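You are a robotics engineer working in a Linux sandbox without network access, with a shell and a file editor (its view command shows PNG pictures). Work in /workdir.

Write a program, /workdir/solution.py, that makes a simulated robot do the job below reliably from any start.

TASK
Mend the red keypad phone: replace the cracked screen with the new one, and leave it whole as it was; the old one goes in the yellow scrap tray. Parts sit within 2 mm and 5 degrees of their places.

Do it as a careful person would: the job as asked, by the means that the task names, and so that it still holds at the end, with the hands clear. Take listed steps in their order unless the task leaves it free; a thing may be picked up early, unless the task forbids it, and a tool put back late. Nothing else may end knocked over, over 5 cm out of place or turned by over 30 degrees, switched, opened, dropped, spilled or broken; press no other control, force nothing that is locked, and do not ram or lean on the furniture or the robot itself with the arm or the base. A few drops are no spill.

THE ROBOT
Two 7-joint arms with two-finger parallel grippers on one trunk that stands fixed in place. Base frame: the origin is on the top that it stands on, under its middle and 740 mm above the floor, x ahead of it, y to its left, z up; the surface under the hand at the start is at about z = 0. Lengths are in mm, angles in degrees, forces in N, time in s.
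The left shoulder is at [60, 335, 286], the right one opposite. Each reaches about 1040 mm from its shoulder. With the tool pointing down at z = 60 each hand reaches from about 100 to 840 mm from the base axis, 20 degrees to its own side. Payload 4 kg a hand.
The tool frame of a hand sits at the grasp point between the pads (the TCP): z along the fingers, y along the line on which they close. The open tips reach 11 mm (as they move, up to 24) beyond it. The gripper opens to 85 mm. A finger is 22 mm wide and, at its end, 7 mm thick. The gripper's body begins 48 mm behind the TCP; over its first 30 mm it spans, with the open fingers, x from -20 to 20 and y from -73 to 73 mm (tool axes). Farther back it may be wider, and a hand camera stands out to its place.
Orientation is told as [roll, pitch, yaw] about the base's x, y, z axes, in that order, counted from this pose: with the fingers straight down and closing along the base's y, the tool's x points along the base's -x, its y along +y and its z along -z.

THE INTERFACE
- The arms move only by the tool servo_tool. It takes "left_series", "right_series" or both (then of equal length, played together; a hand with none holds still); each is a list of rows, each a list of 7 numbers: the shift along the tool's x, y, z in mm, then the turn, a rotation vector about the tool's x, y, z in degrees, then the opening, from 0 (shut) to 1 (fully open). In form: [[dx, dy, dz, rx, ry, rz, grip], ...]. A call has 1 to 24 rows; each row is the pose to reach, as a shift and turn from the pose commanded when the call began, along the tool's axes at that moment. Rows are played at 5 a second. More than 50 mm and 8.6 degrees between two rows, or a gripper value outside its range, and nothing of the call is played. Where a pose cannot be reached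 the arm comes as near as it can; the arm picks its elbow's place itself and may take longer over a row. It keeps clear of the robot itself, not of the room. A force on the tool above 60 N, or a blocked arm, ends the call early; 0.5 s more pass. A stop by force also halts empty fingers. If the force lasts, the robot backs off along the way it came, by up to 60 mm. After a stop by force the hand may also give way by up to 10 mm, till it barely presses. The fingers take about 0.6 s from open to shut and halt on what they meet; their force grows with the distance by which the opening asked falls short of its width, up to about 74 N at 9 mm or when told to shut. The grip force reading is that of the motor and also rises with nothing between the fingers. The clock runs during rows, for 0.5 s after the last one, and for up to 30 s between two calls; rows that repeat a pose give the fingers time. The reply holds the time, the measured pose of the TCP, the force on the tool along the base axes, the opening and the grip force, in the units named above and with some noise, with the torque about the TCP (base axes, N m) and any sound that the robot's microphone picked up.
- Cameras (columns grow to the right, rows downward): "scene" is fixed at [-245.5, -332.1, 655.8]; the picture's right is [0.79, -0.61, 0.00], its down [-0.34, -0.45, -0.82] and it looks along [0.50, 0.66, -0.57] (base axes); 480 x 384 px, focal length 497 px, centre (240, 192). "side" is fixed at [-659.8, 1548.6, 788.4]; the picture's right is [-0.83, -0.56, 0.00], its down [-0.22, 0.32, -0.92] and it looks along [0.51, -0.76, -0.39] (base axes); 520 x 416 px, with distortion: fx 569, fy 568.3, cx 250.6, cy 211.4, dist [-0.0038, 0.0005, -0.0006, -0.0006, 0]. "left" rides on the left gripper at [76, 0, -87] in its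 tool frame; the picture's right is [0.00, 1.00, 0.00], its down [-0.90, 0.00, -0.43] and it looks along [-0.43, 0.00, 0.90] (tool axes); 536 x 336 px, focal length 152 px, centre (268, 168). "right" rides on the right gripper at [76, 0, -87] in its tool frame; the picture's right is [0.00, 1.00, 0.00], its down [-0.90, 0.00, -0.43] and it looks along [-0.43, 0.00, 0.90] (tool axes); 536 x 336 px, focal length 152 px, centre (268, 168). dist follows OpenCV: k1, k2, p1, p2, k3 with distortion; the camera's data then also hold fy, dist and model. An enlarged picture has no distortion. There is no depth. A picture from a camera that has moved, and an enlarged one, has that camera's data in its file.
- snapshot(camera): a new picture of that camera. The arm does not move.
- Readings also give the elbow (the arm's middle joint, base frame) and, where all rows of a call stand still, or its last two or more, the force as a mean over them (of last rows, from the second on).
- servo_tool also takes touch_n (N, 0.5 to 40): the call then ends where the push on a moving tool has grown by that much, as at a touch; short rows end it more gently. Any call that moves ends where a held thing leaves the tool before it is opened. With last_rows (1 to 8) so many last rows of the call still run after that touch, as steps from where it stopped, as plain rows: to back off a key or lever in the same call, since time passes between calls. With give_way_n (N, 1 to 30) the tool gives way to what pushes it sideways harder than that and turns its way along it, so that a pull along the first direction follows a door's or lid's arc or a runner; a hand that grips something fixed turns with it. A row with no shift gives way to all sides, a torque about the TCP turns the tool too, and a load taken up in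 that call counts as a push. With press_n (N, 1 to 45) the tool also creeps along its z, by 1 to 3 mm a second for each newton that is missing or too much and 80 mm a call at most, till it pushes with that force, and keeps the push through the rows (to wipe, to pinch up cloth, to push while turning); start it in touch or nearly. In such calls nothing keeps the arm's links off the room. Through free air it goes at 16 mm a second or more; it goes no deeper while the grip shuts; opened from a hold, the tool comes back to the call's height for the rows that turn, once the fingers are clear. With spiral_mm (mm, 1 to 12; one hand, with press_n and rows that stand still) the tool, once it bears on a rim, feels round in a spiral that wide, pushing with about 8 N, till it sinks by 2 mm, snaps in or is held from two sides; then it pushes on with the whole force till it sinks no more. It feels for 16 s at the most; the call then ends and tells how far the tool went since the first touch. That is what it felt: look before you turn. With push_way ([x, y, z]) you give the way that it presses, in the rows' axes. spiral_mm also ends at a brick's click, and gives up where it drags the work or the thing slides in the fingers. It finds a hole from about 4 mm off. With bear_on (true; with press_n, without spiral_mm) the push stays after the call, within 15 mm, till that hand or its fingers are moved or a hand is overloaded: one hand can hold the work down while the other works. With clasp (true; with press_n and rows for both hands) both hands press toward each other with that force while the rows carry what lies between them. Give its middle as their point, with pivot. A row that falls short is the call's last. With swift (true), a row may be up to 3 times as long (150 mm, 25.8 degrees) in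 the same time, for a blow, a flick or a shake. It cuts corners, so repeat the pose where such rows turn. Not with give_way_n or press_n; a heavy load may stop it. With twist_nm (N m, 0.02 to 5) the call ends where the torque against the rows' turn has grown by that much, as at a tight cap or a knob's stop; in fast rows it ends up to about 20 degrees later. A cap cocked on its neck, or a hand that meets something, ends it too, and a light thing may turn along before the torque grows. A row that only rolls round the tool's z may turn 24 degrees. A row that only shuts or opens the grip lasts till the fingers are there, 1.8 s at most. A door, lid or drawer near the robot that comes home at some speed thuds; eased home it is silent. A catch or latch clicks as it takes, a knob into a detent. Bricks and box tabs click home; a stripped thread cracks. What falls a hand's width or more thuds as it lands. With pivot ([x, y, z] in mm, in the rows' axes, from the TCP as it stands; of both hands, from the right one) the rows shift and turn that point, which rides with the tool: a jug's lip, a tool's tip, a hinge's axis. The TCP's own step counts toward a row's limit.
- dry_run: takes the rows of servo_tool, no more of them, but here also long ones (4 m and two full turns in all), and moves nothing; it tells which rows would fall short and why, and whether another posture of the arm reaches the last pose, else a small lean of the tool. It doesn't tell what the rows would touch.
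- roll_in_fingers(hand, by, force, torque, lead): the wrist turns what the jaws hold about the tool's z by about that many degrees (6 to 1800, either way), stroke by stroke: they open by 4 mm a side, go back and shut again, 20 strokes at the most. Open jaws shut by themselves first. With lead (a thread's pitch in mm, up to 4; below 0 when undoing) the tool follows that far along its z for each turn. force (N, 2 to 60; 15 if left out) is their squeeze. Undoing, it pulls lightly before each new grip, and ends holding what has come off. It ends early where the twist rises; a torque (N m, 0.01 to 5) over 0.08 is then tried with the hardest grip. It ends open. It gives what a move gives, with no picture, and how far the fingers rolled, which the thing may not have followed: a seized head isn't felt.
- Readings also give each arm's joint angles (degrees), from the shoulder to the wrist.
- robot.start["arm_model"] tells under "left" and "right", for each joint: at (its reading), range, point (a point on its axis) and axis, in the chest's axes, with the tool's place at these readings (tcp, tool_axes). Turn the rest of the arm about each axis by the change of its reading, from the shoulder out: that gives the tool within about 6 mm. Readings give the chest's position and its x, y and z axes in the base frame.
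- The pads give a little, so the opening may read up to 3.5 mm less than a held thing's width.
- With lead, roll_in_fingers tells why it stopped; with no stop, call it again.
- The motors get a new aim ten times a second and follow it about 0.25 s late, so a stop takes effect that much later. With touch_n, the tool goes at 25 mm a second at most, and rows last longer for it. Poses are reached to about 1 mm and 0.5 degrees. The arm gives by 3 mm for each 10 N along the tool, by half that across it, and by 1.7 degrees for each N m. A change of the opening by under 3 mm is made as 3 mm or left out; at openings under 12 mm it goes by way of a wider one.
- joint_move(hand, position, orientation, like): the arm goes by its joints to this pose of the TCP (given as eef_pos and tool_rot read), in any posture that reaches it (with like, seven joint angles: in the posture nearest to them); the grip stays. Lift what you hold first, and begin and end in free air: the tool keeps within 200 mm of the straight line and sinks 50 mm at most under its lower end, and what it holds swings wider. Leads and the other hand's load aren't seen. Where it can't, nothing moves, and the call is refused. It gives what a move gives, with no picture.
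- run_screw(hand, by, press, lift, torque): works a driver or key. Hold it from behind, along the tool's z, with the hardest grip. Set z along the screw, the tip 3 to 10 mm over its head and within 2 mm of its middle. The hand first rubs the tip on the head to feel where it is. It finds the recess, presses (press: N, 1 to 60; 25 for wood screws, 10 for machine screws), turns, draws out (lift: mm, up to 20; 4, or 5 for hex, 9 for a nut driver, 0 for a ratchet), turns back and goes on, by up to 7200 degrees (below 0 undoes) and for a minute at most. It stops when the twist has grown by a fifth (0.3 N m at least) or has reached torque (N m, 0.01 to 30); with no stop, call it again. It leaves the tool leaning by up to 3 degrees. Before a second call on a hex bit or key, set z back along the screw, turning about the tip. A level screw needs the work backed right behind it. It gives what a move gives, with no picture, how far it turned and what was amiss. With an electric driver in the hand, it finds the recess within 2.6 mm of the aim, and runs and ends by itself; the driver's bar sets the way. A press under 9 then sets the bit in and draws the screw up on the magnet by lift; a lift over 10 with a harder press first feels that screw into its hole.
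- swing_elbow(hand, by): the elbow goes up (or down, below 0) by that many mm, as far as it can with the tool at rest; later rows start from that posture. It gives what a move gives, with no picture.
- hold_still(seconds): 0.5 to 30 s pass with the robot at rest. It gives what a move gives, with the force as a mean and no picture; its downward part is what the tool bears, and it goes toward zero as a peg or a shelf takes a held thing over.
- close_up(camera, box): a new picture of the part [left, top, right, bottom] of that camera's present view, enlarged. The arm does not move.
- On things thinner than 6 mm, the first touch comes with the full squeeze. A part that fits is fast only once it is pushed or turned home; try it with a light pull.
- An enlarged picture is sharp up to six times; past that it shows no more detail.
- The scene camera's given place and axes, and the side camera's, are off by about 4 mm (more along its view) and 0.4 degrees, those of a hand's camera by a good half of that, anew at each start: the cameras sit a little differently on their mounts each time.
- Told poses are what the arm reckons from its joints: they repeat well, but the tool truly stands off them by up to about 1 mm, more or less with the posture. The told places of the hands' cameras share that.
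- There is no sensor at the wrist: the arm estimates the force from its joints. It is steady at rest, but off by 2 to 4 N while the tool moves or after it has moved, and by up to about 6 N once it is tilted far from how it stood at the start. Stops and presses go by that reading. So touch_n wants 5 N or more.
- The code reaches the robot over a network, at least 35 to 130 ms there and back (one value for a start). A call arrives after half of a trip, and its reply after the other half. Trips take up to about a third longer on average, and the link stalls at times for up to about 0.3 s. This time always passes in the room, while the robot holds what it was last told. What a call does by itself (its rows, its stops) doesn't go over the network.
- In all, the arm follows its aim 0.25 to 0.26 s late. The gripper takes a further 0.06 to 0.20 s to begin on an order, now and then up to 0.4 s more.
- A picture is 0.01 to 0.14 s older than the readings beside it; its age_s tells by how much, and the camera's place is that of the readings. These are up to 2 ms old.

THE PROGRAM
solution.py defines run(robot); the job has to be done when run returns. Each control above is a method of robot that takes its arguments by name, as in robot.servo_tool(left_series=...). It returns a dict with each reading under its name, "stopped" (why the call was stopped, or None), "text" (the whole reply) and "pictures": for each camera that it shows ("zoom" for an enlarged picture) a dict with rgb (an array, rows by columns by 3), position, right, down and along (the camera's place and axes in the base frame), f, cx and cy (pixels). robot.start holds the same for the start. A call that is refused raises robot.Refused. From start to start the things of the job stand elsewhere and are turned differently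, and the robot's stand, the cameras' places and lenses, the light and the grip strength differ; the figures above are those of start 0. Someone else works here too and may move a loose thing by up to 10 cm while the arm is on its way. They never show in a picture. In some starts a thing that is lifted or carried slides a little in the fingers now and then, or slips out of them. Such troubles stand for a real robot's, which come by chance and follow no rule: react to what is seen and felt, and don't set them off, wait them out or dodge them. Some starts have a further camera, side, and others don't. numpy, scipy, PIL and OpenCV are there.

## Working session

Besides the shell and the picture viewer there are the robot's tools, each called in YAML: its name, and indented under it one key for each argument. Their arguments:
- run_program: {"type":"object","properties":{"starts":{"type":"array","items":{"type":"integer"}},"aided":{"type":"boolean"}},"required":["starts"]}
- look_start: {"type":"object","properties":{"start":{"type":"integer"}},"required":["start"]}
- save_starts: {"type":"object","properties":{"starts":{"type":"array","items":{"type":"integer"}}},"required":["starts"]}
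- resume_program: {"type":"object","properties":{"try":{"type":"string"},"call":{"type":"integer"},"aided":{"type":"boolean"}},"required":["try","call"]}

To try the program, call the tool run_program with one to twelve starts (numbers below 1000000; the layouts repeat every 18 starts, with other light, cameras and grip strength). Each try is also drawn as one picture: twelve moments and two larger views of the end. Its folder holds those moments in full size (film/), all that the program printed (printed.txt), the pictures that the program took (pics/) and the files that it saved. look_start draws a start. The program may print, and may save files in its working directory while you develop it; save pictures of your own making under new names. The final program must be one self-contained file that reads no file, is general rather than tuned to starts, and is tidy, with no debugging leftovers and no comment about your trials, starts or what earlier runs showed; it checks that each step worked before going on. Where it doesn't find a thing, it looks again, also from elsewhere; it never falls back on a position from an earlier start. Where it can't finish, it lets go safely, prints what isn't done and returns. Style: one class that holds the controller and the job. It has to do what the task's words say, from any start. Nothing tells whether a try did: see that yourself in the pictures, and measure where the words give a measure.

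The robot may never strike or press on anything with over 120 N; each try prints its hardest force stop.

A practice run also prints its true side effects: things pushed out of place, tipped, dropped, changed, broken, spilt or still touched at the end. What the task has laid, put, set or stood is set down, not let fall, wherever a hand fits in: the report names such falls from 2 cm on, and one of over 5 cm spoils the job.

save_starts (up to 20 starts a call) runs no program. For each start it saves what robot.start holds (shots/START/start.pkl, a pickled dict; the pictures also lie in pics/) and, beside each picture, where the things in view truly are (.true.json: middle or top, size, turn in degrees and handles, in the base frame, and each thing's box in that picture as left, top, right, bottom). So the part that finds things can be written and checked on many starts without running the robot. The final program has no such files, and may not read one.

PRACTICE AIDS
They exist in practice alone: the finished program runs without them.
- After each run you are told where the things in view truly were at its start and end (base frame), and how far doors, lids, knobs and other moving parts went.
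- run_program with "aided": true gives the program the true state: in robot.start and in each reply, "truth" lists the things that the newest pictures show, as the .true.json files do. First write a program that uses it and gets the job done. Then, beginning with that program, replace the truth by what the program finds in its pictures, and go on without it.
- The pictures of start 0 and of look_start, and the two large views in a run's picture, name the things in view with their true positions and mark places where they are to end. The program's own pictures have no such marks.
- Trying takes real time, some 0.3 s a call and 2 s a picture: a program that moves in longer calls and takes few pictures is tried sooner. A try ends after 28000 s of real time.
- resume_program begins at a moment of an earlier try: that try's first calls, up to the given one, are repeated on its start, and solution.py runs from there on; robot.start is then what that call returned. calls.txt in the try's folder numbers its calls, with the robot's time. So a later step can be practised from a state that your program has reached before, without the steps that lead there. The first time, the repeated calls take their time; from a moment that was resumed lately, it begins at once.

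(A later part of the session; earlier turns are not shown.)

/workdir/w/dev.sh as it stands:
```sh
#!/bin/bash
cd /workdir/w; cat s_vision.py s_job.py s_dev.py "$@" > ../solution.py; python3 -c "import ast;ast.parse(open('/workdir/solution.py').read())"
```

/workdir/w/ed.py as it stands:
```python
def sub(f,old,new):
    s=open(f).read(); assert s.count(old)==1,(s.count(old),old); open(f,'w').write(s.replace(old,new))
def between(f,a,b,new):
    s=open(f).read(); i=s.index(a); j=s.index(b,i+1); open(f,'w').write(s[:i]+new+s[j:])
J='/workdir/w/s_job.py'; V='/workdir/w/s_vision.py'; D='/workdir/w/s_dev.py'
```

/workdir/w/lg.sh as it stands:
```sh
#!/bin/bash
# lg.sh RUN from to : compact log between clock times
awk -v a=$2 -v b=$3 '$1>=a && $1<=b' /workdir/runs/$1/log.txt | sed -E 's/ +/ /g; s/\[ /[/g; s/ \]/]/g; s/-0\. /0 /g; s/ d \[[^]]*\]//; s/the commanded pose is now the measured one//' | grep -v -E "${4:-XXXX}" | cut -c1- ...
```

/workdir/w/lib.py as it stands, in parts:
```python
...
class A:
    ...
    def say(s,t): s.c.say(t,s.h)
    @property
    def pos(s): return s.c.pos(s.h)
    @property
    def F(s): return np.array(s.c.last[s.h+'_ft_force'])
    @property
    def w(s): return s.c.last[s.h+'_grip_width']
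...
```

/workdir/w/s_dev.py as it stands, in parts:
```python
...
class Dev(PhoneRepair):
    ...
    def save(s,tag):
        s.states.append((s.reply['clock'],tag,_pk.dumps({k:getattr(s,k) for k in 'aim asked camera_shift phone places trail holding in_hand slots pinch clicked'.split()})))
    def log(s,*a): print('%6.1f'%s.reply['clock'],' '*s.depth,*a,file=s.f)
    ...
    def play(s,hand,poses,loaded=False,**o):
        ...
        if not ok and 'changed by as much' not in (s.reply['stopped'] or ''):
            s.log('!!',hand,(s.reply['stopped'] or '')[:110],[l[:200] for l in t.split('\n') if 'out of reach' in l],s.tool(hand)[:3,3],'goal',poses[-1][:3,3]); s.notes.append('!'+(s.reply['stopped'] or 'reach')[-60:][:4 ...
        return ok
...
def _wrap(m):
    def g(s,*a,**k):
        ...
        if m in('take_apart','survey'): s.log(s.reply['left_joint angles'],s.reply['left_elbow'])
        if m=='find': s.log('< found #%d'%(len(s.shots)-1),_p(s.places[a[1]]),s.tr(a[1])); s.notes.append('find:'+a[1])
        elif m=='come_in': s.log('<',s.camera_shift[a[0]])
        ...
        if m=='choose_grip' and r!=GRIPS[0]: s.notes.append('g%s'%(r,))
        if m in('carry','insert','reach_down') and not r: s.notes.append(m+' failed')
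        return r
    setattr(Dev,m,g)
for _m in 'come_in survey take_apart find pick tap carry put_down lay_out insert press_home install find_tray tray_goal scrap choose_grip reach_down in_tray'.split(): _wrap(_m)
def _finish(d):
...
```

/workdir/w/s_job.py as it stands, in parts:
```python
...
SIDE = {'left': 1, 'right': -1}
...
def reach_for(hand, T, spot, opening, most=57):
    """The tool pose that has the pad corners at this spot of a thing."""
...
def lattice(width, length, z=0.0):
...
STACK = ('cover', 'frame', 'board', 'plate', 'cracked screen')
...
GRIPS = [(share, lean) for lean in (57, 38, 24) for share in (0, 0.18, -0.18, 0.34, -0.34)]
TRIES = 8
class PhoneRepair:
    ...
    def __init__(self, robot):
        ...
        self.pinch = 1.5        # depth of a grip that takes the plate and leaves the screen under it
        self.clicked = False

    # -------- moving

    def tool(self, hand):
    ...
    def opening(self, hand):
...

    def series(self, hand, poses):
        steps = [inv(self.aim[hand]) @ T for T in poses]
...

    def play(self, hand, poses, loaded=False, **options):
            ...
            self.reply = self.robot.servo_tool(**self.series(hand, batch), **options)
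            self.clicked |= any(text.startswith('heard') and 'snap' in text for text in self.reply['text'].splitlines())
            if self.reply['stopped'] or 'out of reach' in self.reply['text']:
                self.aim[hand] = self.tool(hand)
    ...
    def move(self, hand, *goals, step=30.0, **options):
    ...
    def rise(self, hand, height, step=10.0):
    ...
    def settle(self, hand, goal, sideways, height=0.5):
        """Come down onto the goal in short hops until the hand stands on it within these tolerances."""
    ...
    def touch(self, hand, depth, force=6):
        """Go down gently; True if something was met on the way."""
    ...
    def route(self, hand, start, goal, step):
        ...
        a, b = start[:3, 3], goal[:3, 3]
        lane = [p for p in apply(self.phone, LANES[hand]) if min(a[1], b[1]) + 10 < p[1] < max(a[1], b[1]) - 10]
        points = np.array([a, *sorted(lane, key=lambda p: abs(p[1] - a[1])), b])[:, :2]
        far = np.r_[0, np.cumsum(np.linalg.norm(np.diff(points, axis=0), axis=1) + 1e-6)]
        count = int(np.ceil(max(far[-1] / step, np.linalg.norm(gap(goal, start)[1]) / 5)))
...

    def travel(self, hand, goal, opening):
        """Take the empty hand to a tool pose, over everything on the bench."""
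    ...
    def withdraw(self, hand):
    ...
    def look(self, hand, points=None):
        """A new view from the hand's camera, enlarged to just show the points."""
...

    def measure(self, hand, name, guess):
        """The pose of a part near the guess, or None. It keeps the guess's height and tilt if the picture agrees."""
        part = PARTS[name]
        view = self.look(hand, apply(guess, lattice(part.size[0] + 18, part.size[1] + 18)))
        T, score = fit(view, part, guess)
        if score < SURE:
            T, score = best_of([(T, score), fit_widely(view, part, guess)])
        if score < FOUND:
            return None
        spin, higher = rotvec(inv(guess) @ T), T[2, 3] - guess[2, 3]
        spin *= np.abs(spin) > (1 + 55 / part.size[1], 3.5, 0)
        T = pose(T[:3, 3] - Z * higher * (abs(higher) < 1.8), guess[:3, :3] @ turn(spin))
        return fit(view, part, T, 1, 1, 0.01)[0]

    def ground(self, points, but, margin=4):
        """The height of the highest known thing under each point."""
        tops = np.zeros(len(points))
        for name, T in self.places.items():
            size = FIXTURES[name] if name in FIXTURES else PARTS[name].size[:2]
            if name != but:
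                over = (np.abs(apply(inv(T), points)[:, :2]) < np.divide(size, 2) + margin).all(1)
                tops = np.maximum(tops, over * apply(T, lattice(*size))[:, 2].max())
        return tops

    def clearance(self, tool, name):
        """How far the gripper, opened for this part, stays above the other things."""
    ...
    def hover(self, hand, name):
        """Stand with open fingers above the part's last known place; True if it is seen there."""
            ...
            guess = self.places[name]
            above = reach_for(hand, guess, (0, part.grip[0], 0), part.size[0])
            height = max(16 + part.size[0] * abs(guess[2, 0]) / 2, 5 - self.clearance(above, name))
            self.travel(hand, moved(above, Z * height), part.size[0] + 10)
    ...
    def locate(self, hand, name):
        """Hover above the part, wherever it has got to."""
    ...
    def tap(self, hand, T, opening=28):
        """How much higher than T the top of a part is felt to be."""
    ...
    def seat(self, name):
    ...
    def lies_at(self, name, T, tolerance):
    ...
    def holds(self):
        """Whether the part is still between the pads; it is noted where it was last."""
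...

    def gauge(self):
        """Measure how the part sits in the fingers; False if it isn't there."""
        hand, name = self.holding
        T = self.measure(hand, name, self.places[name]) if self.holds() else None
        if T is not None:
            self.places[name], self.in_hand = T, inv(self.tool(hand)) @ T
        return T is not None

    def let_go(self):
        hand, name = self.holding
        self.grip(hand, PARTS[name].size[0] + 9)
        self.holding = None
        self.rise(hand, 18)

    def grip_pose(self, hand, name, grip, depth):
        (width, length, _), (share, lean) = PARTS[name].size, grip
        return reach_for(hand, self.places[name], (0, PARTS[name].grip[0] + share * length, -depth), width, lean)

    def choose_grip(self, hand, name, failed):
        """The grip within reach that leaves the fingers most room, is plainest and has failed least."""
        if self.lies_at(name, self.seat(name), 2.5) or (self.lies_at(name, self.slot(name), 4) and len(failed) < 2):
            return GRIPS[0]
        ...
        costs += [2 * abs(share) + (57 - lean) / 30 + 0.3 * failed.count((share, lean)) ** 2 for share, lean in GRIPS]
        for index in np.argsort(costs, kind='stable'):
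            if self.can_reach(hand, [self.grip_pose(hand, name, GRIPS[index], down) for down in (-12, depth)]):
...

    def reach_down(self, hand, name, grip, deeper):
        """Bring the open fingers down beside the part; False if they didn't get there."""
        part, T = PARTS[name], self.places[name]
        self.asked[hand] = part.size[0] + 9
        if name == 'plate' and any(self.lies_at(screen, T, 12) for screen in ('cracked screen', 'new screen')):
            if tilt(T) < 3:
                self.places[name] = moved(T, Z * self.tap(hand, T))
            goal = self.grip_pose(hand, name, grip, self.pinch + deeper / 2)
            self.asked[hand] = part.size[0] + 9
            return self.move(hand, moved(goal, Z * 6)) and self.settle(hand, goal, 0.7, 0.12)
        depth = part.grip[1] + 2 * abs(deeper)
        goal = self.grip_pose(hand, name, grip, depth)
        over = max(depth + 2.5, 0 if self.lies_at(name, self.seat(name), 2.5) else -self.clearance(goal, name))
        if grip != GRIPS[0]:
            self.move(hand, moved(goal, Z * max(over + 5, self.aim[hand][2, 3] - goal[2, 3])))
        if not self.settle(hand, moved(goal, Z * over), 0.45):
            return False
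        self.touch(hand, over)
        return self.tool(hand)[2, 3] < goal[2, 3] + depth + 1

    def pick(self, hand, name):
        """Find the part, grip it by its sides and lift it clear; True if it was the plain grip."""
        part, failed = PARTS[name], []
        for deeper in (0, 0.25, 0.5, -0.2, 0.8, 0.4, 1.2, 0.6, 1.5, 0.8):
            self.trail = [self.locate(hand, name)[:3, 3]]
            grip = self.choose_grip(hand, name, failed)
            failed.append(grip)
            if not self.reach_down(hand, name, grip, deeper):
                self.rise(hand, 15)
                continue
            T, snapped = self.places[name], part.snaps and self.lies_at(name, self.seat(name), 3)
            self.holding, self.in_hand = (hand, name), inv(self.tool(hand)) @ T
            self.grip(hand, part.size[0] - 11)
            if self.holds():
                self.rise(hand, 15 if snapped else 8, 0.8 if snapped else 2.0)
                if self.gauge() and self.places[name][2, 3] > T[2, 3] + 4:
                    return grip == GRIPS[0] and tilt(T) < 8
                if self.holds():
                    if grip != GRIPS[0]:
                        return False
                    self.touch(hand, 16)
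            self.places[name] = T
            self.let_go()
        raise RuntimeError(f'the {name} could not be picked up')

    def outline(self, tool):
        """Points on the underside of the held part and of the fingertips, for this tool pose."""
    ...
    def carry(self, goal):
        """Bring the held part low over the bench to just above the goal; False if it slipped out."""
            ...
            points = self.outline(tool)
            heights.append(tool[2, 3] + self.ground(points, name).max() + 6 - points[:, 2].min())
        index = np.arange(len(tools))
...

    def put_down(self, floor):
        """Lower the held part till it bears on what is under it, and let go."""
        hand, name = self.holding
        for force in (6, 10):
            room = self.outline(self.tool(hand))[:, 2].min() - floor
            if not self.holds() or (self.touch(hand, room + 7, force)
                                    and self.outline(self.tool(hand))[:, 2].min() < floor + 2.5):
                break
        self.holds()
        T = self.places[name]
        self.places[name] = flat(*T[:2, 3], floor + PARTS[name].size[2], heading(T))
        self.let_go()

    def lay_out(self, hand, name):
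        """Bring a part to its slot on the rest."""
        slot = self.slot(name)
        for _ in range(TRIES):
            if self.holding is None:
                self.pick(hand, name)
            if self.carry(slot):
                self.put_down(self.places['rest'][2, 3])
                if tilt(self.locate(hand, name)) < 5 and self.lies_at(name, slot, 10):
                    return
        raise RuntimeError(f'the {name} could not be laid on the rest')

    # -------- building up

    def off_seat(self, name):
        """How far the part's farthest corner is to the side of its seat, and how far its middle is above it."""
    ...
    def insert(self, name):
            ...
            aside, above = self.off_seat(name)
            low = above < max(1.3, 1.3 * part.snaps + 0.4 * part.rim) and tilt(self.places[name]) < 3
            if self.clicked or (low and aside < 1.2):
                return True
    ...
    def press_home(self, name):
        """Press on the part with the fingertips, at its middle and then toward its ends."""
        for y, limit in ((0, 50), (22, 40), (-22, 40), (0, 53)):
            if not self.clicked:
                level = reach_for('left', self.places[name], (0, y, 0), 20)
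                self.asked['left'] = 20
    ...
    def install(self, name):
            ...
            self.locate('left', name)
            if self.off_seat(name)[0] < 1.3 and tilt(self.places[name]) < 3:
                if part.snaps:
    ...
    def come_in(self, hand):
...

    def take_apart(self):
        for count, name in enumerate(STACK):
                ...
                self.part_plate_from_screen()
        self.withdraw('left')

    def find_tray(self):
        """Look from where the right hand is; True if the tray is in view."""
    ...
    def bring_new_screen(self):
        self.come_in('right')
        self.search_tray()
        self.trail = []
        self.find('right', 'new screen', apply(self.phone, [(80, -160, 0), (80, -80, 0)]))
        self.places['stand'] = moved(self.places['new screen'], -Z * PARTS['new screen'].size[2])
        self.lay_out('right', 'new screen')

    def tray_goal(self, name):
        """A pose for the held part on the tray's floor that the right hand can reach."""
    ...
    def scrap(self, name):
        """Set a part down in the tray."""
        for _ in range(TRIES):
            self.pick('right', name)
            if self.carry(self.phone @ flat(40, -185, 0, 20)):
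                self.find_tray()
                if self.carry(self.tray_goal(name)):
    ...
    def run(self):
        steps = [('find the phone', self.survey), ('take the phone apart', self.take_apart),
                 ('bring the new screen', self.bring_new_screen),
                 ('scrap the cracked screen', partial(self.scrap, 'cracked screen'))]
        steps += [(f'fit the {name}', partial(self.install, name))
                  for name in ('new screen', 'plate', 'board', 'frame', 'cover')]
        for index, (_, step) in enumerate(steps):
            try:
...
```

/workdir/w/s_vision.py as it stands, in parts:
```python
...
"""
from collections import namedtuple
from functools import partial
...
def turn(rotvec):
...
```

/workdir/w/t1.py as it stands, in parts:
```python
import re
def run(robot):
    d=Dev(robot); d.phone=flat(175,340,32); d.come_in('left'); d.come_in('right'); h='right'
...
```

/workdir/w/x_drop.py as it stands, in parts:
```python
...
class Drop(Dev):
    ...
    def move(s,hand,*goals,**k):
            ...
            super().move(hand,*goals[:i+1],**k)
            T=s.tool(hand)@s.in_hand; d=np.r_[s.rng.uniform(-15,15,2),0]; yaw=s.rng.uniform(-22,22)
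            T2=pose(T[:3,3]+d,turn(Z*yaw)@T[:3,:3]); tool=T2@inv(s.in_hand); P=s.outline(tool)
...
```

View /workdir/w/a.png

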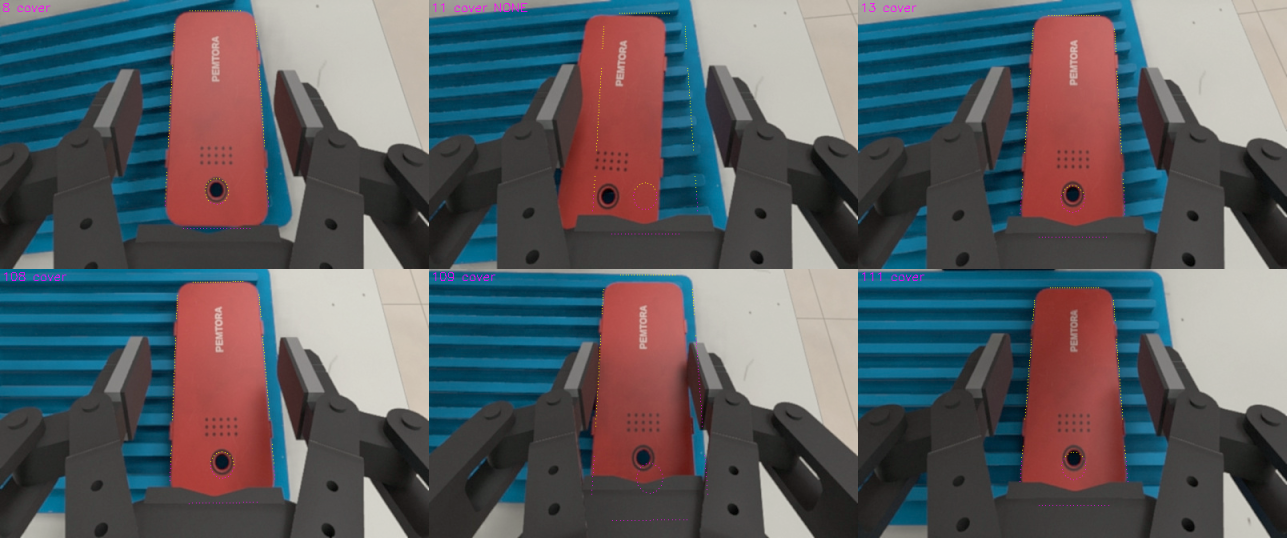

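```bash
cd /workdir/w; python3 - <<'E'
from ed import *
between(J,"SLOTS = ","NUDGES",'''SLOTS = {'cover': (-103, 8), 'frame': (-37, 8), 'board': (34, 15),
         'plate': (106, 47), 'cracked screen': (106, 0), 'new screen': (106, -47)}
# Points, from the phone, by which the hands pass the jig and the robot's own column.
LANES = {'left': [(0, 110, 0)], 'right': [(80, -110, 0), (80, 110, 0)]}
''')
sub(J,"        self.clicked = False\n\n    # -------- moving","        self.sounds = []\n\n    # -------- moving")
sub(J,"""            self.clicked |= any(text.startswith('heard') and 'snap' in text for text in self.reply['text'].splitlines())
""","""            for heard in re.findall(r'^heard:(.*)', self.reply['text'], re.MULTILINE):
                self.sounds += re.findall(r'\\w+', heard)
""")
sub(V,"from collections import namedtuple","import re\nfrom collections import namedtuple")
sub(J,"    def series(self","    @property\n    def clicked(self):\n        return 'snap' in self.sounds\n\n    def series(self")
sub(J,"            self.clicked = False\n            if not self.carry(seat)","            self.sounds = []\n            if not self.carry(seat)")
sub(J,"""        lane = [p for p in apply(self.phone, LANES[hand]) if min(a[1], b[1]) + 10 < p[1] < max(a[1], b[1]) - 10]
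""","""        near, far = sorted((a, b), key=lambda p: p[1])
        lane = [(max(x, far[0]), y, z) for x, y, z in apply(self.phone, LANES[hand]) if near[1] + 10 < y < far[1] - 10]
""")
between(J,"        far = np.r_[0","    def travel",'''        way = np.r_[0, np.cumsum(np.linalg.norm(np.diff(points, axis=0), axis=1) + 1e-6)]
        count = int(np.ceil(max(way[-1] / step, np.linalg.norm(gap(goal, start)[1]) / 5)))
        poses = [blend(start, goal, i / count) for i in range(count + 1)]
        for i, T in enumerate(poses):
            T[:2, 3] = [np.interp(way[-1] * i / count, way, column) for column in points.T]
        return poses

''')
between(J,"    def measure","    def ground",'''    def measure(self, hand, name, guess):
        """The pose of a part near the guess, or None.

        One picture tells height and tilt only roughly. So they are taken from where the part is held,
        or from its seat or what it lies on, if the picture agrees with that.
        """
        part = PARTS[name]
        view = self.look(hand, apply(guess, lattice(part.size[0] + 18, part.size[1] + 18)))
        T, score = fit(view, part, guess)
        if score < (FOUND if self.holding else SURE):
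            other, other_score = fit_widely(view, part, guess)
            if other_score > score + 0.05:
                T, score = other, other_score
        if score < FOUND:
            return None
        lying = flat(0, 0, self.ground([T[:3, 3]], name, -2)[0] + part.size[2])
        for likely in [guess] if self.holding else [self.seat(name), lying]:
            likely = likely @ flat(0, 0, 0, heading(T) - heading(likely))
            errors = np.abs([*rotvec(inv(likely) @ T)[:2], T[2, 3] - likely[2, 3]])
            if (errors < (1.5 + 120 / part.size[1], 4.5, 1.8 + part.size[2] / 6)).all():
                return fit(view, part, pose((*T[:2, 3], likely[2, 3]), likely[:3, :3]), 1, 1, 0.01)[0]
        return T

''')
sub(J,"""            above = reach_for(hand, guess, (0, part.grip[0], 0), part.size[0])
""","""            above = reach_for(hand, guess, (0, SIDE[hand] * max(0, part.size[1] / 2 - 48), 0), part.size[0])
""")
between(J,"    def gauge","    def grip_pose",'''    def gauge(self):
        """Measure how the part sits in the fingers; False if it isn't seen there."""
        hand, name = self.holding
        T = self.measure(hand, name, self.places[name]) if self.holds() else None
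        if T is None or abs(T[2, 3] - self.places[name][2, 3]) > 6:
            return False
        self.places[name], self.in_hand = T, inv(self.tool(hand)) @ T
        return True

    def let_go(self):
        hand, name = self.holding
        self.grip(hand, PARTS[name].size[0] + 9)
        self.holding = None
        self.rise(hand, 18)

    def in_place(self, name):
        """Whether the part lies level in its seat or its slot, where the plain grip takes it."""
        return tilt(self.places[name]) < 1 and (self.lies_at(name, self.seat(name), 2.5)
                                                or self.lies_at(name, self.slot(name), 6))

''')
sub(J,"if self.lies_at(name, self.seat(name), 2.5) or (self.lies_at(name, self.slot(name), 4) and len(failed) < 2):","if self.lies_at(name, self.seat(name), 2.5) or (self.in_place(name) and len(failed) < 3):")
between(J,"    def reach_down","    def outline",'''    def reach_down(self, hand, name, grip, deeper):
        """Bring the open fingers down beside the part; False if they didn't get there."""
        part, T = PARTS[name], self.places[name]
        if name == 'plate' and any(self.lies_at(screen, T, 12) for screen in ('cracked screen', 'new screen')):
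            self.places[name] = moved(T, Z * self.tap(hand, T))
            goal = self.grip_pose(hand, name, grip, self.pinch + deeper / 2)
            self.asked[hand] = part.size[0] + 9
            return self.move(hand, moved(goal, Z * 6)) and self.settle(hand, goal, 0.7, 0.12)
        depth = part.grip[1] + 2 * abs(deeper) + (0 if self.in_place(name) else 1.5 + part.size[2] / 6)
        goal, over = self.grip_pose(hand, name, grip, depth), depth + 2.5
        if not self.in_place(name):
            over = max(over + 1, 1 - self.clearance(goal, name))
        self.asked[hand] = part.size[0] + 9
        if grip != GRIPS[0]:
            self.move(hand, moved(goal, Z * max(over + 5, self.aim[hand][2, 3] - goal[2, 3])))
        if not self.settle(hand, moved(goal, Z * over), 0.45 if self.in_place(name) else 0.9):
            return False
        self.touch(hand, over)
        return self.tool(hand)[2, 3] < goal[2, 3] + depth + 1

    def drag(self, hand, name):
        """Slide a part away from its neighbours, with the fingertips on its top."""
        T, (width, length, thickness) = self.places[name], PARTS[name].size

        def crowding(goal):
            higher = self.ground(apply(goal, lattice(width + 24, length)), name) + thickness - T[2, 3]
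            return np.clip(higher - 0.3, 0, 1).sum() + np.linalg.norm(gap(goal, self.slot(name))[0]) / 15

        goal = min((moved(T, turn(Z * angle) @ X * 18) for angle in range(0, 360, 45)), key=crowding)
        self.asked[hand] = 20
        self.move(hand, moved(reach_for(hand, T, (0, 0, 0), 20), Z * 10), step=4)
        if self.touch(hand, 16):
            self.move(hand, moved(self.aim[hand], gap(goal, T)[0]), step=2, loaded=True,
                      press_n=7, push_way=(-self.aim[hand][2, :3]).tolist())
            self.aim[hand], self.places[name] = self.tool(hand), goal
        self.rise(hand, 15)
        self.trail.append(T[:3, 3])

    def pick(self, hand, name):
        """Find the part, grip it by its sides and lift it clear; True if it was the plain grip."""
        part, failed = PARTS[name], []
        for attempt, deeper in enumerate((0, 0.25, 0.5, 0, -0.2, 0.8, 0.3, 1.2, 0.6, 0.2, 1.5, 0.8)):
            self.trail = [self.locate(hand, name)[:3, 3]]
            if attempt % 3 == 2 and not self.in_place(name):
                self.drag(hand, name)
                self.locate(hand, name)
                failed = failed[1:]
            grip = self.choose_grip(hand, name, failed)
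            failed.append(grip)
            plain = grip == GRIPS[0] and self.in_place(name)
            if self.reach_down(hand, name, grip, deeper):
                T, snapped = self.places[name], part.snaps and self.lies_at(name, self.seat(name), 3)
                self.holding, self.in_hand = (hand, name), inv(self.tool(hand)) @ T
                self.grip(hand, part.size[0] - 11)
                if self.holds():
                    self.rise(hand, 15 if snapped else 8, 0.6 if snapped else 2.0)
                    if self.holds():
                        return self.gauge() and plain
                self.holding, self.places[name] = None, T
                if self.opening(hand) > part.size[0] - 7:
                    self.grip(hand, self.opening(hand) + 4)
            self.rise(hand, 18)
        raise RuntimeError(f'the {name} could not be picked up')

''')
sub(J,"self.ground(points, name).max() + 6","self.ground(points, name).max() + 7")
between(J,"    def put_down","    # -------- building up",'''    def put_down(self, floor):
        """Lower the held part till it bears on what is under it and let go; gives its height over the floor."""
        hand, name = self.holding
        for force in (6, 10):
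            room = self.outline(self.tool(hand))[:, 2].min() - floor
            if not self.holds() or (self.touch(hand, room + 7, force)
                                    and self.outline(self.tool(hand))[:, 2].min() < floor + 2.5):
                break
        self.holds()
        T, thickness = self.places[name], PARTS[name].size[2]
        self.places[name] = flat(*T[:2, 3], floor + thickness, heading(T))
        self.let_go()
        return T[2, 3] - thickness - floor

    def lay_out(self, hand, name):
        """Bring a part to its slot on the rest."""
        slot = self.slot(name)
        for _ in range(TRIES):
            if self.holding is None:
                self.pick(hand, name)
            if self.carry(slot):
                self.put_down(self.places['rest'][2, 3])
                T = self.locate(hand, name)
                if tilt(T) < 5 and np.linalg.norm(gap(T, slot)[0][:2]) < 5 and abs(heading(T) - heading(slot)) < 8:
                    return
        raise RuntimeError(f'the {name} could not be laid on the rest')

''')
sub(J,'''        """Lower the held part till it bears on what is under it and let go; gives its height over the floor."""''','''        """Lower the held part till it bears on what is under it, and let go."""''')
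sub(J,'''        self.let_go()
        return T[2, 3] - thickness - floor
''','''        self.let_go()
''')
sub(J,"for y, limit in ((0, 50), (22, 40), (-22, 40), (0, 53)):","for share, limit in ((0, 50), (0.2, 40), (-0.2, 40), (0, 53)):")
sub(J,"level = reach_for('left', self.places[name], (0, y, 0), 20)","level = reach_for('left', self.places[name], (0, share * PARTS[name].size[1], 0), 20)")
sub(J,"tilt(self.places[name]) < 3\n            if self.clicked","tilt(self.places[name]) < 3\n            if self.clicked")
sub(J,"if self.off_seat(name)[0] < 1.3 and tilt(self.places[name]) < 3:","if self.off_seat(name)[0] < 1.3 and tilt(self.places[name]) < 6:")
between(J,"    def take_apart","    def find_tray",'''    def take_off(self, name, below):
        """Pull a clipped part off. The pull may unclip the faceplate from the jig, which is then pressed back."""
        for _ in range(TRIES):
            self.sounds = []
            self.lay_out('left', name)
            if self.places[name][2, 3] < self.slot(name)[2, 3] + 3 or self.tap('left', self.places[name]) + \\
                    self.places[name][2, 3] < self.slot(name)[2, 3] + 3:
                if self.sounds.count('pop') > 1:
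                    self.locate('left', below)
                    self.press_home(below)
                return
            self.install(name)
        raise RuntimeError(f'the {name} did not come off alone')

    def take_apart(self):
        for count, name in enumerate(STACK):
            if self.hover('left', name) and self.lies_at(name, self.seat(name), 1.5):
                seen = self.places[name] @ inv(pose(PARTS[name].seat))
                self.phone = blend(self.phone, flat(*seen[:2, 3], self.phone[2, 3], heading(seen)), 1 / (count + 1))
            if PARTS[name].snaps:
                self.take_off(name, STACK[count + 1])
            else:
                self.lay_out('left', name)
            if name == 'plate':
                self.part_plate_from_screen()

''')
sub(J,"""        self.come_in('right')
        self.search_tray()
        self.trail = []
""","""        self.withdraw('left')
        self.come_in('right')
""")
sub(J,"""        self.lay_out('right', 'new screen')
""","""        self.lay_out('right', 'new screen')
        self.withdraw('right')
""")
sub(J,'''        """Set a part down in the tray."""
        for _ in range(TRIES):
''','''        """Set a part down in the tray."""
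        self.withdraw('left')
        for _ in range(TRIES):
            self.search_tray()
''')
sub(J,"""                return
            self.search_tray()
""","""                return
""")
between(J,"                 ('bring the new screen'","        for index","""                 ('bring the new screen', self.bring_new_screen),
                 ('fit the new screen', partial(self.install, 'new screen')),
                 ('scrap the cracked screen', partial(self.scrap, 'cracked screen'))]
        steps += [(f'fit the {name}', partial(self.install, name)) for name in STACK[-2::-1]]
""")
sub(D,"pinch clicked'","pinch sounds'")
sub(D,"choose_grip reach_down in_tray'","choose_grip reach_down in_tray drag take_off'")
sub(D,"        if m=='find': s.log","        if m in('drag','press_home') and (m=='drag' or s.depth>1): s.notes.append(m)\n        if m=='find': s.log")
sub(D,"s.notes.append('!'+(s.reply['stopped'] or 'reach')[-60:][:40])","s.notes.append('!'+(s.reply['stopped'] or ': reach').split(': ')[1][:22])")
sub(D,"s.notes.append('find:'+a[1])","s.notes.append('F')")
sub(D,"s.notes.append(m+' failed')","s.notes.append(m[0]+'-')")
E
grep -n "seat(name)" s_job.py | head -3; sed -i "s/s.note('\\\\nDROP %s %s %.0f:'%(name,T2\[:2,3\].round(),yaw))/s.note('|%s@%.0f %.0f,%.0f,%.0f:'%(name[:3],s.reply['clock'],*T2[:2,3],yaw))/; s/uniform(-15,15,2)/uniform(-12,12,2)/" x_drop.py; grep -n "s.note" x_drop.py; ./dev.sh x_drop.py
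```

```text
216:        for likely in [guess] if self.holding else [self.seat(name), lying]:
326:        return tilt(self.places[name]) < 1 and (self.lies_at(name, self.seat(name), 2.5)
335:        if self.lies_at(name, self.seat(name), 2.5) or (self.in_place(name) and len(failed) < 3):
20:            s.note('|%s@%.0f %.0f,%.0f,%.0f:'%(name[:3],s.reply['clock'],*T2[:2,3],yaw))
```

run_program:
  starts: [12,14,15,16,17,0,1,2]
  aided: true

```text
start 12: the program ran to its end; ended at 311 s after 266 calls; force stops 0; side effects: none; picture: runs/034_start12/film.png
truly, at the start (base frame, mm): new screen middle [212.0, 149.0, 13.0], turned -101.0 degrees; red faceplate middle [175.0, 340.0, 19.0], turned -90.0 degrees; inner frame middle [175.0, 340.0, 24.0], turned -90.0 degrees; red battery cover middle [175.0, 340.0, 24.0], turned -90.0 degrees; yellow scrap tray top [80.0, 155.0, 4.0], turned -90.0 degrees; keypad phone leaflet middle [434.0, 350.0, 133.0], turned -84.0 degrees; screen rest middle [207.0, 150.0, 6.0], turned -101.0 degrees; ribbed rest middle [155.0, 540.0, 6.0], turned -90.0 degrees
truly, at the end (base frame, mm): key mat middle [175.0, 315.0, 19.0], turned -90.0 degrees; new screen middle [212.0, 149.0, 13.0], turned -101.0 degrees; backing plate middle [222.0, 426.0, 5.0], turned -85.0 degrees; red faceplate middle [175.0, 340.0, 19.0], turned -90.0 degrees; keypad board middle [188.0, 559.0, 12.0], turned -90.0 degrees; inner frame middle [119.0, 552.0, 18.0], turned -90.0 degrees; red battery cover middle [52.0, 552.0, 19.0], turned -90.0 degrees; cracked screen middle [175.0, 366.0, 18.0], turned -90.0 degrees; yellow scrap tray top [80.0, 155.0, 4.0], turned -90.0 degrees; ribbed rest middle [155.0, 540.0, 6.0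], turned -90.0 degrees; keypad phone leaflet middle [434.0, 350.0, 133.0], turned -84.0 degrees; screen rest middle [207.0, 150.0, 6.0], turned -101.0 degrees; yellow scrap tray middle [80.0, 155.0, 13.0], turned -90.0 degrees
Stopped: the plate could not be picked up. Not done: take the phone apart, bring the new screen, fit the new screen, scrap the cracked screen, fit the plate, fit the board, fit the frame, fit the cover.
310.8 |cov@33 184,398,10: F c- |boa@113 196,448,-2: F c- |pla@154 218,417,-11: F c- g(0.34, 57) drag g(0.18, 57) g(-0.18, 57) !the held thing left th g(0.34, 57) drag F r- g(0.18, 57) drag F g(0.18, 57) g(0.34, 57) g(0, 38) drag F g(-0.18, 57) r-

start 14: the program ran to its end; ended at 222 s after 119 calls; force stops 0; side effects: none; picture: runs/034_start14/film.png
truly, at the start (base frame, mm): new screen middle [256.0, 141.0, 13.0], turned -83.0 degrees; red faceplate middle [175.0, 340.0, 19.0], turned -90.0 degrees; inner frame middle [175.0, 340.0, 24.0], turned -90.0 degrees; red battery cover middle [175.0, 340.0, 24.0], turned -90.0 degrees; yellow scrap tray top [80.0, 155.0, 4.0], turned -90.0 degrees; keypad phone leaflet middle [448.0, 399.0, 133.0], turned -82.0 degrees; screen rest middle [251.0, 140.0, 6.0], turned -83.0 degrees; ribbed rest middle [155.0, 540.0, 6.0], turned -90.0 degrees
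truly, at the end (base frame, mm): new screen middle [256.0, 141.0, 13.0], turned -83.0 degrees; red faceplate middle [119.0, 551.0, 16.0], turned -90.0 degrees; inner frame middle [119.0, 551.0, 21.0], turned -90.0 degrees; red battery cover middle [52.0, 551.0, 19.0], turned -90.0 degrees; yellow scrap tray top [80.0, 155.0, 4.0], turned -90.0 degrees; ribbed rest middle [155.0, 540.0, 6.0], turned -90.0 degrees; yellow scrap tray middle [80.0, 155.0, 13.0], turned -90.0 degrees; screen rest middle [251.0, 140.0, 6.0], turned -83.0 degrees; keypad phone leaflet middle [448.0, 399.0, 133.0], turned -82.0 degrees
Stopped: the board was not found. Not done: take the phone apart, bring the new screen, fit the new screen, scrap the cracked screen, fit the plate, fit the board, fit the frame, fit the cover.
222.5 !the held thing left th |cov@34 106,510,-2: F c- !reach !reach !reach !reach

start 15: the program ran to its end; ended at 447 s after 429 calls; force stops 0; side effects: kp rest ribs was pushed out of place; picture: runs/034_start15/film.png
truly, at the start (base frame, mm): new screen middle [215.0, 205.0, 13.0], turned -92.0 degrees; red faceplate middle [175.0, 340.0, 19.0], turned -90.0 degrees; inner frame middle [175.0, 340.0, 24.0], turned -90.0 degrees; red battery cover middle [175.0, 340.0, 24.0], turned -90.0 degrees; yellow scrap tray top [80.0, 155.0, 4.0], turned -90.0 degrees; keypad phone leaflet middle [463.0, 235.0, 133.0], turned -84.0 degrees; screen rest middle [210.0, 205.0, 6.0], turned -92.0 degrees; ribbed rest middle [155.0, 540.0, 6.0], turned -90.0 degrees
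truly, at the end (base frame, mm): key mat middle [175.0, 315.0, 19.0], turned -90.0 degrees; new screen middle [215.0, 205.0, 13.0], turned -92.0 degrees; backing plate middle [261.0, 588.0, 3.0], turned -90.0 degrees; red faceplate middle [175.0, 340.0, 19.0], turned -90.0 degrees; inner frame middle [100.0, 613.0, 18.0], turned -59.0 degrees; red battery cover middle [44.0, 579.0, 19.0], turned -59.0 degrees; cracked screen middle [175.0, 366.0, 18.0], turned -90.0 degrees; yellow scrap tray top [80.0, 155.0, 4.0], turned -90.0 degrees; ribbed rest middle [138.0, 623.0, 6.0], turned -60.0 degrees; keypad phone leaflet middle [463.0, 235.0, 133.0], turned -84.0 degrees; screen rest middle [210.0, 205.0, 6.0], turned -92.0 degrees
Stopped: the plate could not be laid on the rest. Not done: take the phone apart, bring the new screen, fit the new screen, scrap the cracked screen, fit the plate, fit the board, fit the frame, fit the cover.
447.1 |cov@33 171,446,15: F c- |fra@84 160,467,15: F c- |pla@158 227,425,7: F c- g(0.34, 57) drag F r- g(0.18, 57) g(0.34, 57) drag F g(-0.18, 57) r- g(0.34, 57) r- drag F g(0, 38) g(-0.18, 57) g(0.34, 57) r- g(0.18, 57) g(0.34, 57) r- g(0.18, 57) g(0.34, 57) r- g(0.18, 57) g(0.34, 57) r- g(0.18, 57) g(0.34, 57) g(0.18, 57) g(0.34, 57) g(0.18, 57)

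start 16: the program ran to its end; ended at 140 s after 134 calls; force stops 0; side effects: none; picture: runs/034_start16/film.png
truly, at the start (base frame, mm): new screen middle [232.0, 142.0, 13.0], turned -96.0 degrees; red faceplate middle [175.0, 340.0, 19.0], turned -90.0 degrees; inner frame middle [175.0, 340.0, 24.0], turned -90.0 degrees; red battery cover middle [175.0, 340.0, 24.0], turned -90.0 degrees; yellow scrap tray top [80.0, 155.0, 4.0], turned -90.0 degrees; keypad phone leaflet middle [469.0, 279.0, 133.0], turned -97.0 degrees; screen rest middle [227.0, 143.0, 6.0], turned -96.0 degrees; yellow scrap tray middle [80.0, 155.0, 13.0], turned -90.0 degrees; ribbed rest middle [155.0, 540.0, 6.0], turned -90.0 degrees
truly, at the end (base frame, mm): new screen middle [232.0, 142.0, 13.0], turned -96.0 degrees; keypad battery middle [175.0, 321.0, 28.0], turned -90.0 degrees; red faceplate middle [175.0, 340.0, 19.0], turned -90.0 degrees; inner frame middle [175.0, 340.0, 24.0], turned -90.0 degrees; red battery cover middle [52.0, 551.0, 16.0], turned -90.0 degrees; yellow scrap tray top [80.0, 155.0, 4.0], turned -90.0 degrees; ribbed rest middle [155.0, 540.0, 6.0], turned -90.0 degrees; screen rest middle [227.0, 143.0, 6.0], turned -96.0 degrees; keypad phone leaflet middle [469.0, 279.0, 133.0], turned -97.0 degrees; yellow scrap tray middle [80.0, 155.0, 13.0], turned -90.0 degrees
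Stopped: the cover could not be laid on the rest. Not done: take the phone apart, bring the new screen, fit the new screen, scrap the cracked screen, fit the plate, fit the board, fit the frame, fit the cover.
139.8 |cov@32 177,372,-6: F c-

start 17: the program ran to its end; ended at 741 s after 600 calls; force stops 0; side effects: none; picture: runs/034_start17/film.png
truly, at the start (base frame, mm): new screen middle [266.0, 262.0, 13.0], turned -91.0 degrees; red faceplate middle [175.0, 340.0, 19.0], turned -90.0 degrees; inner frame middle [175.0, 340.0, 24.0], turned -90.0 degrees; red battery cover middle [175.0, 340.0, 24.0], turned -90.0 degrees; yellow scrap tray top [80.0, 155.0, 4.0], turned -90.0 degrees; keypad phone leaflet middle [423.0, 312.0, 133.0], turned -92.0 degrees; screen rest middle [261.0, 262.0, 6.0], turned -91.0 degrees; ribbed rest middle [155.0, 540.0, 6.0], turned -90.0 degrees
truly, at the end (base frame, mm): new screen middle [175.0, 366.0, 18.0], turned -90.0 degrees; red faceplate middle [175.0, 340.0, 19.0], turned -90.0 degrees; inner frame middle [175.0, 340.0, 24.0], turned -90.0 degrees; red battery cover middle [175.0, 340.0, 24.0], turned -90.0 degrees; cracked screen middle [76.0, 157.0, 6.0], turned -55.0 degrees; yellow scrap tray top [80.0, 155.0, 4.0], turned -90.0 degrees; ribbed rest middle [155.0, 540.0, 6.0], turned -90.0 degrees; screen rest middle [261.0, 262.0, 6.0], turned -91.0 degrees; yellow scrap tray middle [80.0, 155.0, 13.0], turned -90.0 degrees; keypad phone leaflet middle [423.0, 312.0, 133.0], turned -92.0 degrees
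Done: the phone is whole with its new screen, and the cracked one is in the scrap tray.
740.8 |cov@39 178,392,3: F c- g(0.18, 57) |fra@85 174,384,-21: F c- g(0.18, 57) |boa@133 182,501,3: F c- g(-0.18, 57) |cra@197 270,514,-14: F c- F |new@267 269,453,11: F c- g(-0.18, 38) g(0.18, 57) |cra@339 263,454,18: F c- g(-0.18, 57) |pla@403 251,460,19: F c- g(-0.34, 57) |boa@481 190,379,19: F c- g(0.34, 57) p26 |fra@566 183,353,-14: F c- p32 |cov@650 168,443,9: F c- p14

start 0: the program ran to its end; ended at 383 s after 310 calls; force stops 0; side effects: none; picture: runs/034_start0/film.png
truly, at the start (base frame, mm): new screen middle [214.0, 168.0, 13.0], turned -98.0 degrees; inner frame middle [175.0, 340.0, 24.0], turned -90.0 degrees; red battery cover middle [175.0, 340.0, 24.0], turned -90.0 degrees; yellow scrap tray top [80.0, 155.0, 4.0], turned -90.0 degrees; keypad phone leaflet middle [441.0, 221.0, 133.0], turned -83.0 degrees; screen rest middle [209.0, 169.0, 6.0], turned -98.0 degrees; ribbed rest middle [155.0, 540.0, 6.0], turned -90.0 degrees; yellow scrap tray middle [80.0, 155.0, 13.0], turned -90.0 degrees
truly, at the end (base frame, mm): key mat middle [175.0, 315.0, 19.0], turned -90.0 degrees; new screen middle [232.0, 381.0, 5.0], turned -90.0 degrees; backing plate middle [262.0, 588.0, 12.0], turned -90.0 degrees; keypad battery middle [118.0, 530.0, 23.0], turned -90.0 degrees; red faceplate middle [175.0, 340.0, 19.0], turned -90.0 degrees; keypad board middle [189.0, 557.0, 12.0], turned -90.0 degrees; inner frame middle [118.0, 549.0, 18.0], turned -90.0 degrees; red battery cover middle [50.0, 549.0, 19.0], turned -90.0 degrees; cracked screen middle [261.0, 541.0, 13.0], turned -90.0 degrees; yellow scrap tray top [80.0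, 155.0, 4.0], turned -90.0 degrees; screen rest middle [209.0, 169.0, 6.0], turned -98.0 degrees; ribbed rest middle [155.0, 540.0, 6.0], turned -90.0 degrees; keypad phone leaflet middle [441.0, 221.0, 133.0], turned -83.0 degrees; yellow scrap tray middle [80.0, 155.0, 13.0], turned -90.0 degrees
Stopped: the new screen could not be picked up. Not done: fit the new screen, scrap the cracked screen, fit the plate, fit the board, fit the frame, fit the cover.
383.3 |fra@62 167,468,-8: F c- |cra@151 269,465,-6: F c- F |new@232 202,379,-7: F c- g(0.34, 57) r- g(0.34, 38) r- drag F r- g(0.18, 57) r- r- drag F g(0.34, 57) r- g(0, 38) r- g(-0.18, 57) r- drag F r- g(0.18, 57) r- g(0, 24) r- drag F g(0.18, 57) r-

start 1: the program ran to its end; ended at 631 s after 530 calls; force stops 0; side effects: none; picture: runs/034_start1/film.png
truly, at the start (base frame, mm): new screen middle [310.0, 284.0, 13.0], turned -96.0 degrees; red faceplate middle [175.0, 340.0, 19.0], turned -90.0 degrees; inner frame middle [175.0, 340.0, 24.0], turned -90.0 degrees; red battery cover middle [175.0, 340.0, 24.0], turned -90.0 degrees; yellow scrap tray top [80.0, 155.0, 4.0], turned -90.0 degrees; keypad phone leaflet middle [486.0, 246.0, 133.0], turned -83.0 degrees; screen rest middle [305.0, 284.0, 6.0], turned -96.0 degrees; ribbed rest middle [155.0, 540.0, 6.0], turned -90.0 degrees; yellow scrap tray middle [80.0, 155.0, 13.0], turned -90.0 degrees
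truly, at the end (base frame, mm): new screen middle [175.0, 366.0, 18.0], turned -90.0 degrees; red faceplate middle [175.0, 340.0, 19.0], turned -90.0 degrees; inner frame middle [175.0, 340.0, 24.0], turned -90.0 degrees; red battery cover middle [175.0, 340.0, 24.0], turned -90.0 degrees; cracked screen middle [76.0, 158.0, 6.0], turned -55.0 degrees; yellow scrap tray top [80.0, 155.0, 4.0], turned -90.0 degrees; ribbed rest middle [155.0, 539.0, 6.0], turned -90.0 degrees; yellow scrap tray middle [80.0, 155.0, 13.0], turned -90.0 degrees; screen rest middle [305.0, 284.0, 6.0], turned -96.0 degrees; keypad phone leaflet middle [486.0, 246.0, 133.0], turned -83.0 degrees
Done: the phone is whole with its new screen, and the cracked one is in the scrap tray.
631.0 |cov@38 177,447,16: F c- |fra@112 161,376,21: F c- g(0.18, 57) |boa@159 198,442,14: F c- !the held thing left th F F |cra@348 248,535,-10: F c- |pla@417 180,368,-2: F c- p19 p35- p38 |cov@575 106,511,-5: F c- p18

start 2: the program ran to its end; ended at 690 s after 614 calls; force stops 0; side effects: none; picture: runs/034_start2/film.png
truly, at the start (base frame, mm): new screen middle [213.0, 168.0, 13.0], turned -90.0 degrees; inner frame middle [175.0, 340.0, 24.0], turned -90.0 degrees; red battery cover middle [175.0, 340.0, 24.0], turned -90.0 degrees; yellow scrap tray top [80.0, 155.0, 4.0], turned -90.0 degrees; keypad phone leaflet middle [472.0, 265.0, 133.0], turned -95.0 degrees; screen rest middle [208.0, 168.0, 6.0], turned -90.0 degrees; ribbed rest middle [155.0, 540.0, 6.0], turned -90.0 degrees; yellow scrap tray middle [80.0, 155.0, 13.0], turned -90.0 degrees
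truly, at the end (base frame, mm): new screen middle [175.0, 366.0, 18.0], turned -90.0 degrees; keypad battery middle [175.0, 321.0, 28.0], turned -90.0 degrees; inner frame middle [175.0, 340.0, 24.0], turned -90.0 degrees; red battery cover middle [52.0, 549.0, 19.0], turned -90.0 degrees; cracked screen middle [76.0, 155.0, 6.0], turned -53.0 degrees; yellow scrap tray top [80.0, 155.0, 4.0], turned -90.0 degrees; ribbed rest middle [155.0, 538.0, 6.0], turned -90.0 degrees; screen rest middle [208.0, 168.0, 6.0], turned -90.0 degrees; yellow scrap tray middle [80.0, 155.0, 13.0], turned -90.0 degrees; keypad phone leaflet middle [472.0, 265.0, 133.0], turned -95.0 degrees
Stopped: the cover did not go home. Not done: fit the cover.
689.9 |cov@37 46,549,-8: F c- |fra@86 163,467,-8: F c- |boa@131 199,548,-12: F c- |pla@176 261,568,-17: F c- |cra@213 258,448,-8: F c- F |new@258 253,237,-13: F c- |cra@339 263,218,-1: F c- g(0.34, 57) p22 |fra@451 156,470,-5: F c- p37- p39
```

```bash
cd /workdir; w/lg.sh 034_start14 18 105 '> choose_grip|reach_down' | head -44 | cut -c1-150; ls runs | head -30 | tr '\n' ' '; ls w/*.png start0/pics
```

```text
 18.1 measure #4 cover [176.42 340.86 31.02] r[0. 0 0.19] free 0.99 dz -0.3 true [175.0, 340.0, 24.0] 0.0 0 w 58.5
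 18.1 > take_off cover frame
 18.1 > lay_out left cover
 18.1 > pick left cover
 19.0 measure #5 cover [176.3 341.1 31.02] r[0. 0 0.18] free 0.99 dz -0.3 true [175.0, 340.0, 24.0] 0.0 0 w 58.5
 19.0 < choose_grip (0, 57)
 20.5 settle [0.13 -0.35 0.47] [-0.1 0.26 -0.09] 2s
 22.0 touch 7.0 False [0. 0.4 -7.4] [0. 0. 0.]
 29.3 measure #6 cover [176.07 341.89 46.31] r[0. 0 -0.6] free 0.94 dz -2.7 true [175.0, 341.0, 38.0] 0.0 1 w 48.1
 29.3 < pick True
 29.3 > carry [53.92 552.12 25.03] r[0. 0. 0.]
 33.4 !! left stopped in row 18 (left hand): the held thing left the tool;  [] [111.7 511.6 49.1] goal [80.94 538.45 49.82]
 34.5 ** |cov@34 106,510,-2:
 39.5 > find left cover ..
 41.2 < found #7 [137.81 492.9 27.64] r[10.58 -3.95 -11.16] true [140.0, 489.0, 15.0] -12.0 8
 41.2 < carry False
 41.2 > pick left cover
 45.3 measure #8 cover [140.51 489.07 22.32] r[9.75 -3.25 -11.78] free 0.96 dz 0.0 true [140.0, 489.0, 15.0] -12.0 8 w 58.5
 46.2 measure #9 cover [140.7 488.84 22.59] r[9.76 -2.93 -11.76] free 0.97 dz 0.1 true [140.0, 489.0, 15.0] -12.0 8 w 58.1
 46.2 < choose_grip (0, 57)
 47.7 settle [0.27 -0.33 -0.31] [0.09 0.03 0.1] 2s
 49.9 touch 12.0 False [-0.4 0.5 -11.1] [0.1 -0.02 0.1]
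 52.6 measure #10 cover [140.62 488.6 29.87] r[9.75 -2.94 -11.89] free 0.88 dz -1.2 true [140.0, 489.0, 22.0] -12.0 8 w 48.1
 52.6 < pick False
 52.6 > carry [53.92 552.12 25.03] r[0. 0. 0.]
 55.4 < carry True
 55.4 > put_down 10.031004333315014
 57.5 touch 15.3 True [0.3 0.3 -7.4] [0. 0. 0.]
 60.2 measure #11 cover [53.15 552.3 25.05] r[0. 0 -0.26] free 0.98 dz 1.0 true [52.0, 551.0, 19.0] 0.0 0 w 57.0
 63.3 measure #12 frame [175.93 341.16 30.02] r[0. 0. 0.16] free 0.93 dz -0.4 true [175.0, 340.0, 24.0] 0.0 0 w 57.0
 63.3 > take_off frame board
 63.3 > lay_out left frame
 63.3 > pick left frame
 64.1 measure #13 frame [176.27 341.09 30.02] r[0. 0. 0.11] free 0.97 dz -0.3 true [175.0, 340.0, 24.0] 0.0 0 w 57.0
 64.1 < choose_grip (0, 57)
 65.8 settle [0.04 0.06 -0.13] [0.2 0 -0.21] 2s
 68.3 touch 14.0 False [0.6 -0.2 -14.] [0 -0.06 0.08]
 75.4 measure #14 frame [176.52 340.93 45.43] r[-0.4 -0.06 0.52] free 0.92 dz -0.9 true [175.0, 340.0, 39.0] 0.0 1 w 48.1
 75.4 < pick True
 75.4 > carry [119.92 552.12 24.03] r[0. 0. 0.]
 80.1 < carry True
 80.1 > put_down 10.031004333315014
 81.7 touch 13.5 True [1. 0.2 -3.5] [0. 0.19 -0.13]
 83.2 touch 10.1 True [0.1 0.3 0.] [0.1 0 -0.1]
002_start0 003_start1 004_start1 005_start1 006_start13 007_start4 008_start4 009_start4 010_start4 011_start4 012_start4 013_start2 014_start2 014_start5 015_start2 016_start2 017_start2 018_start2 019_start2 020_start0 020_start1 020_start3 020_start4 020_start5 020_start6 020_start7 020_start8 021_start3 021_start4 021_start5 w/a.png
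w/b.png
w/c.png

start0/pics:
000_left.json
000_left.png
000_right.json
000_right.png
000_scene.json
000_scene.png
000_side.json
000_side.png
```

```bash
cd /workdir/w; cat > x_side.py <<'E'

def run(robot):
    d=Dev(robot); d.asked['left']=57; d.phone=flat(175.5,340.5,31.5)
    d.rise('left',40)
    T=reach_for('left',flat(265,350,22),(0,0,0),85); d.asked['left']=85
    d.move('left',moved(T,Z*50),T)
    d.look('left',apply(flat(185,340,22),lattice(60,130)))
    d.look('left',apply(flat(195,340,22),lattice(30,50)))
    T=reach_for('left',flat(300,370,22),(0,0,0),85)
    d.move('left',T)
    d.look('left',apply(flat(185,340,22),lattice(60,130)))
    d.look('left',apply(flat(195,340,22),lattice(30,50)))
    _finish(d)
E
./dev.sh x_side.py
```

```text
(no output)
```

resume_program:
  try: "030_start14"
  call: 52

```text
start 14: the program ran to its end; ended at 71 s after 9 calls; force stops 0; side effects: none; picture: runs/035_start14/film.png
truly, at the start (base frame, mm): new screen middle [256.0, 141.0, 13.0], turned -83.0 degrees; red faceplate middle [175.0, 340.0, 19.0], turned -90.0 degrees; inner frame middle [175.0, 340.0, 24.0], turned -90.0 degrees; red battery cover middle [175.0, 340.0, 24.0], turned -90.0 degrees; yellow scrap tray top [80.0, 155.0, 4.0], turned -90.0 degrees; keypad phone leaflet middle [448.0, 399.0, 133.0], turned -82.0 degrees; screen rest middle [251.0, 140.0, 6.0], turned -83.0 degrees; ribbed rest middle [155.0, 540.0, 6.0], turned -90.0 degrees
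truly, at the end (base frame, mm): new screen middle [256.0, 141.0, 13.0], turned -83.0 degrees; keypad battery middle [175.0, 321.0, 28.0], turned -90.0 degrees; red faceplate middle [175.0, 340.0, 19.0], turned -90.0 degrees; inner frame middle [175.0, 340.0, 24.0], turned -90.0 degrees; red battery cover middle [50.0, 552.0, 19.0], turned -90.0 degrees; yellow scrap tray top [80.0, 155.0, 4.0], turned -90.0 degrees; keypad phone leaflet middle [448.0, 399.0, 133.0], turned -82.0 degrees; ribbed rest middle [155.0, 540.0, 6.0], turned -90.0 degrees; screen rest middle [251.0, 140.0, 6.0], turned -83.0 degrees; yellow scrap tray middle [80.0, 155.0, 13.0], turned -90.0 degrees
70.5
```

```bash
cd /workdir; python3 w/vw.py 035_start14 2 1.2 0 1 2 3
```

```text
(no output)
```

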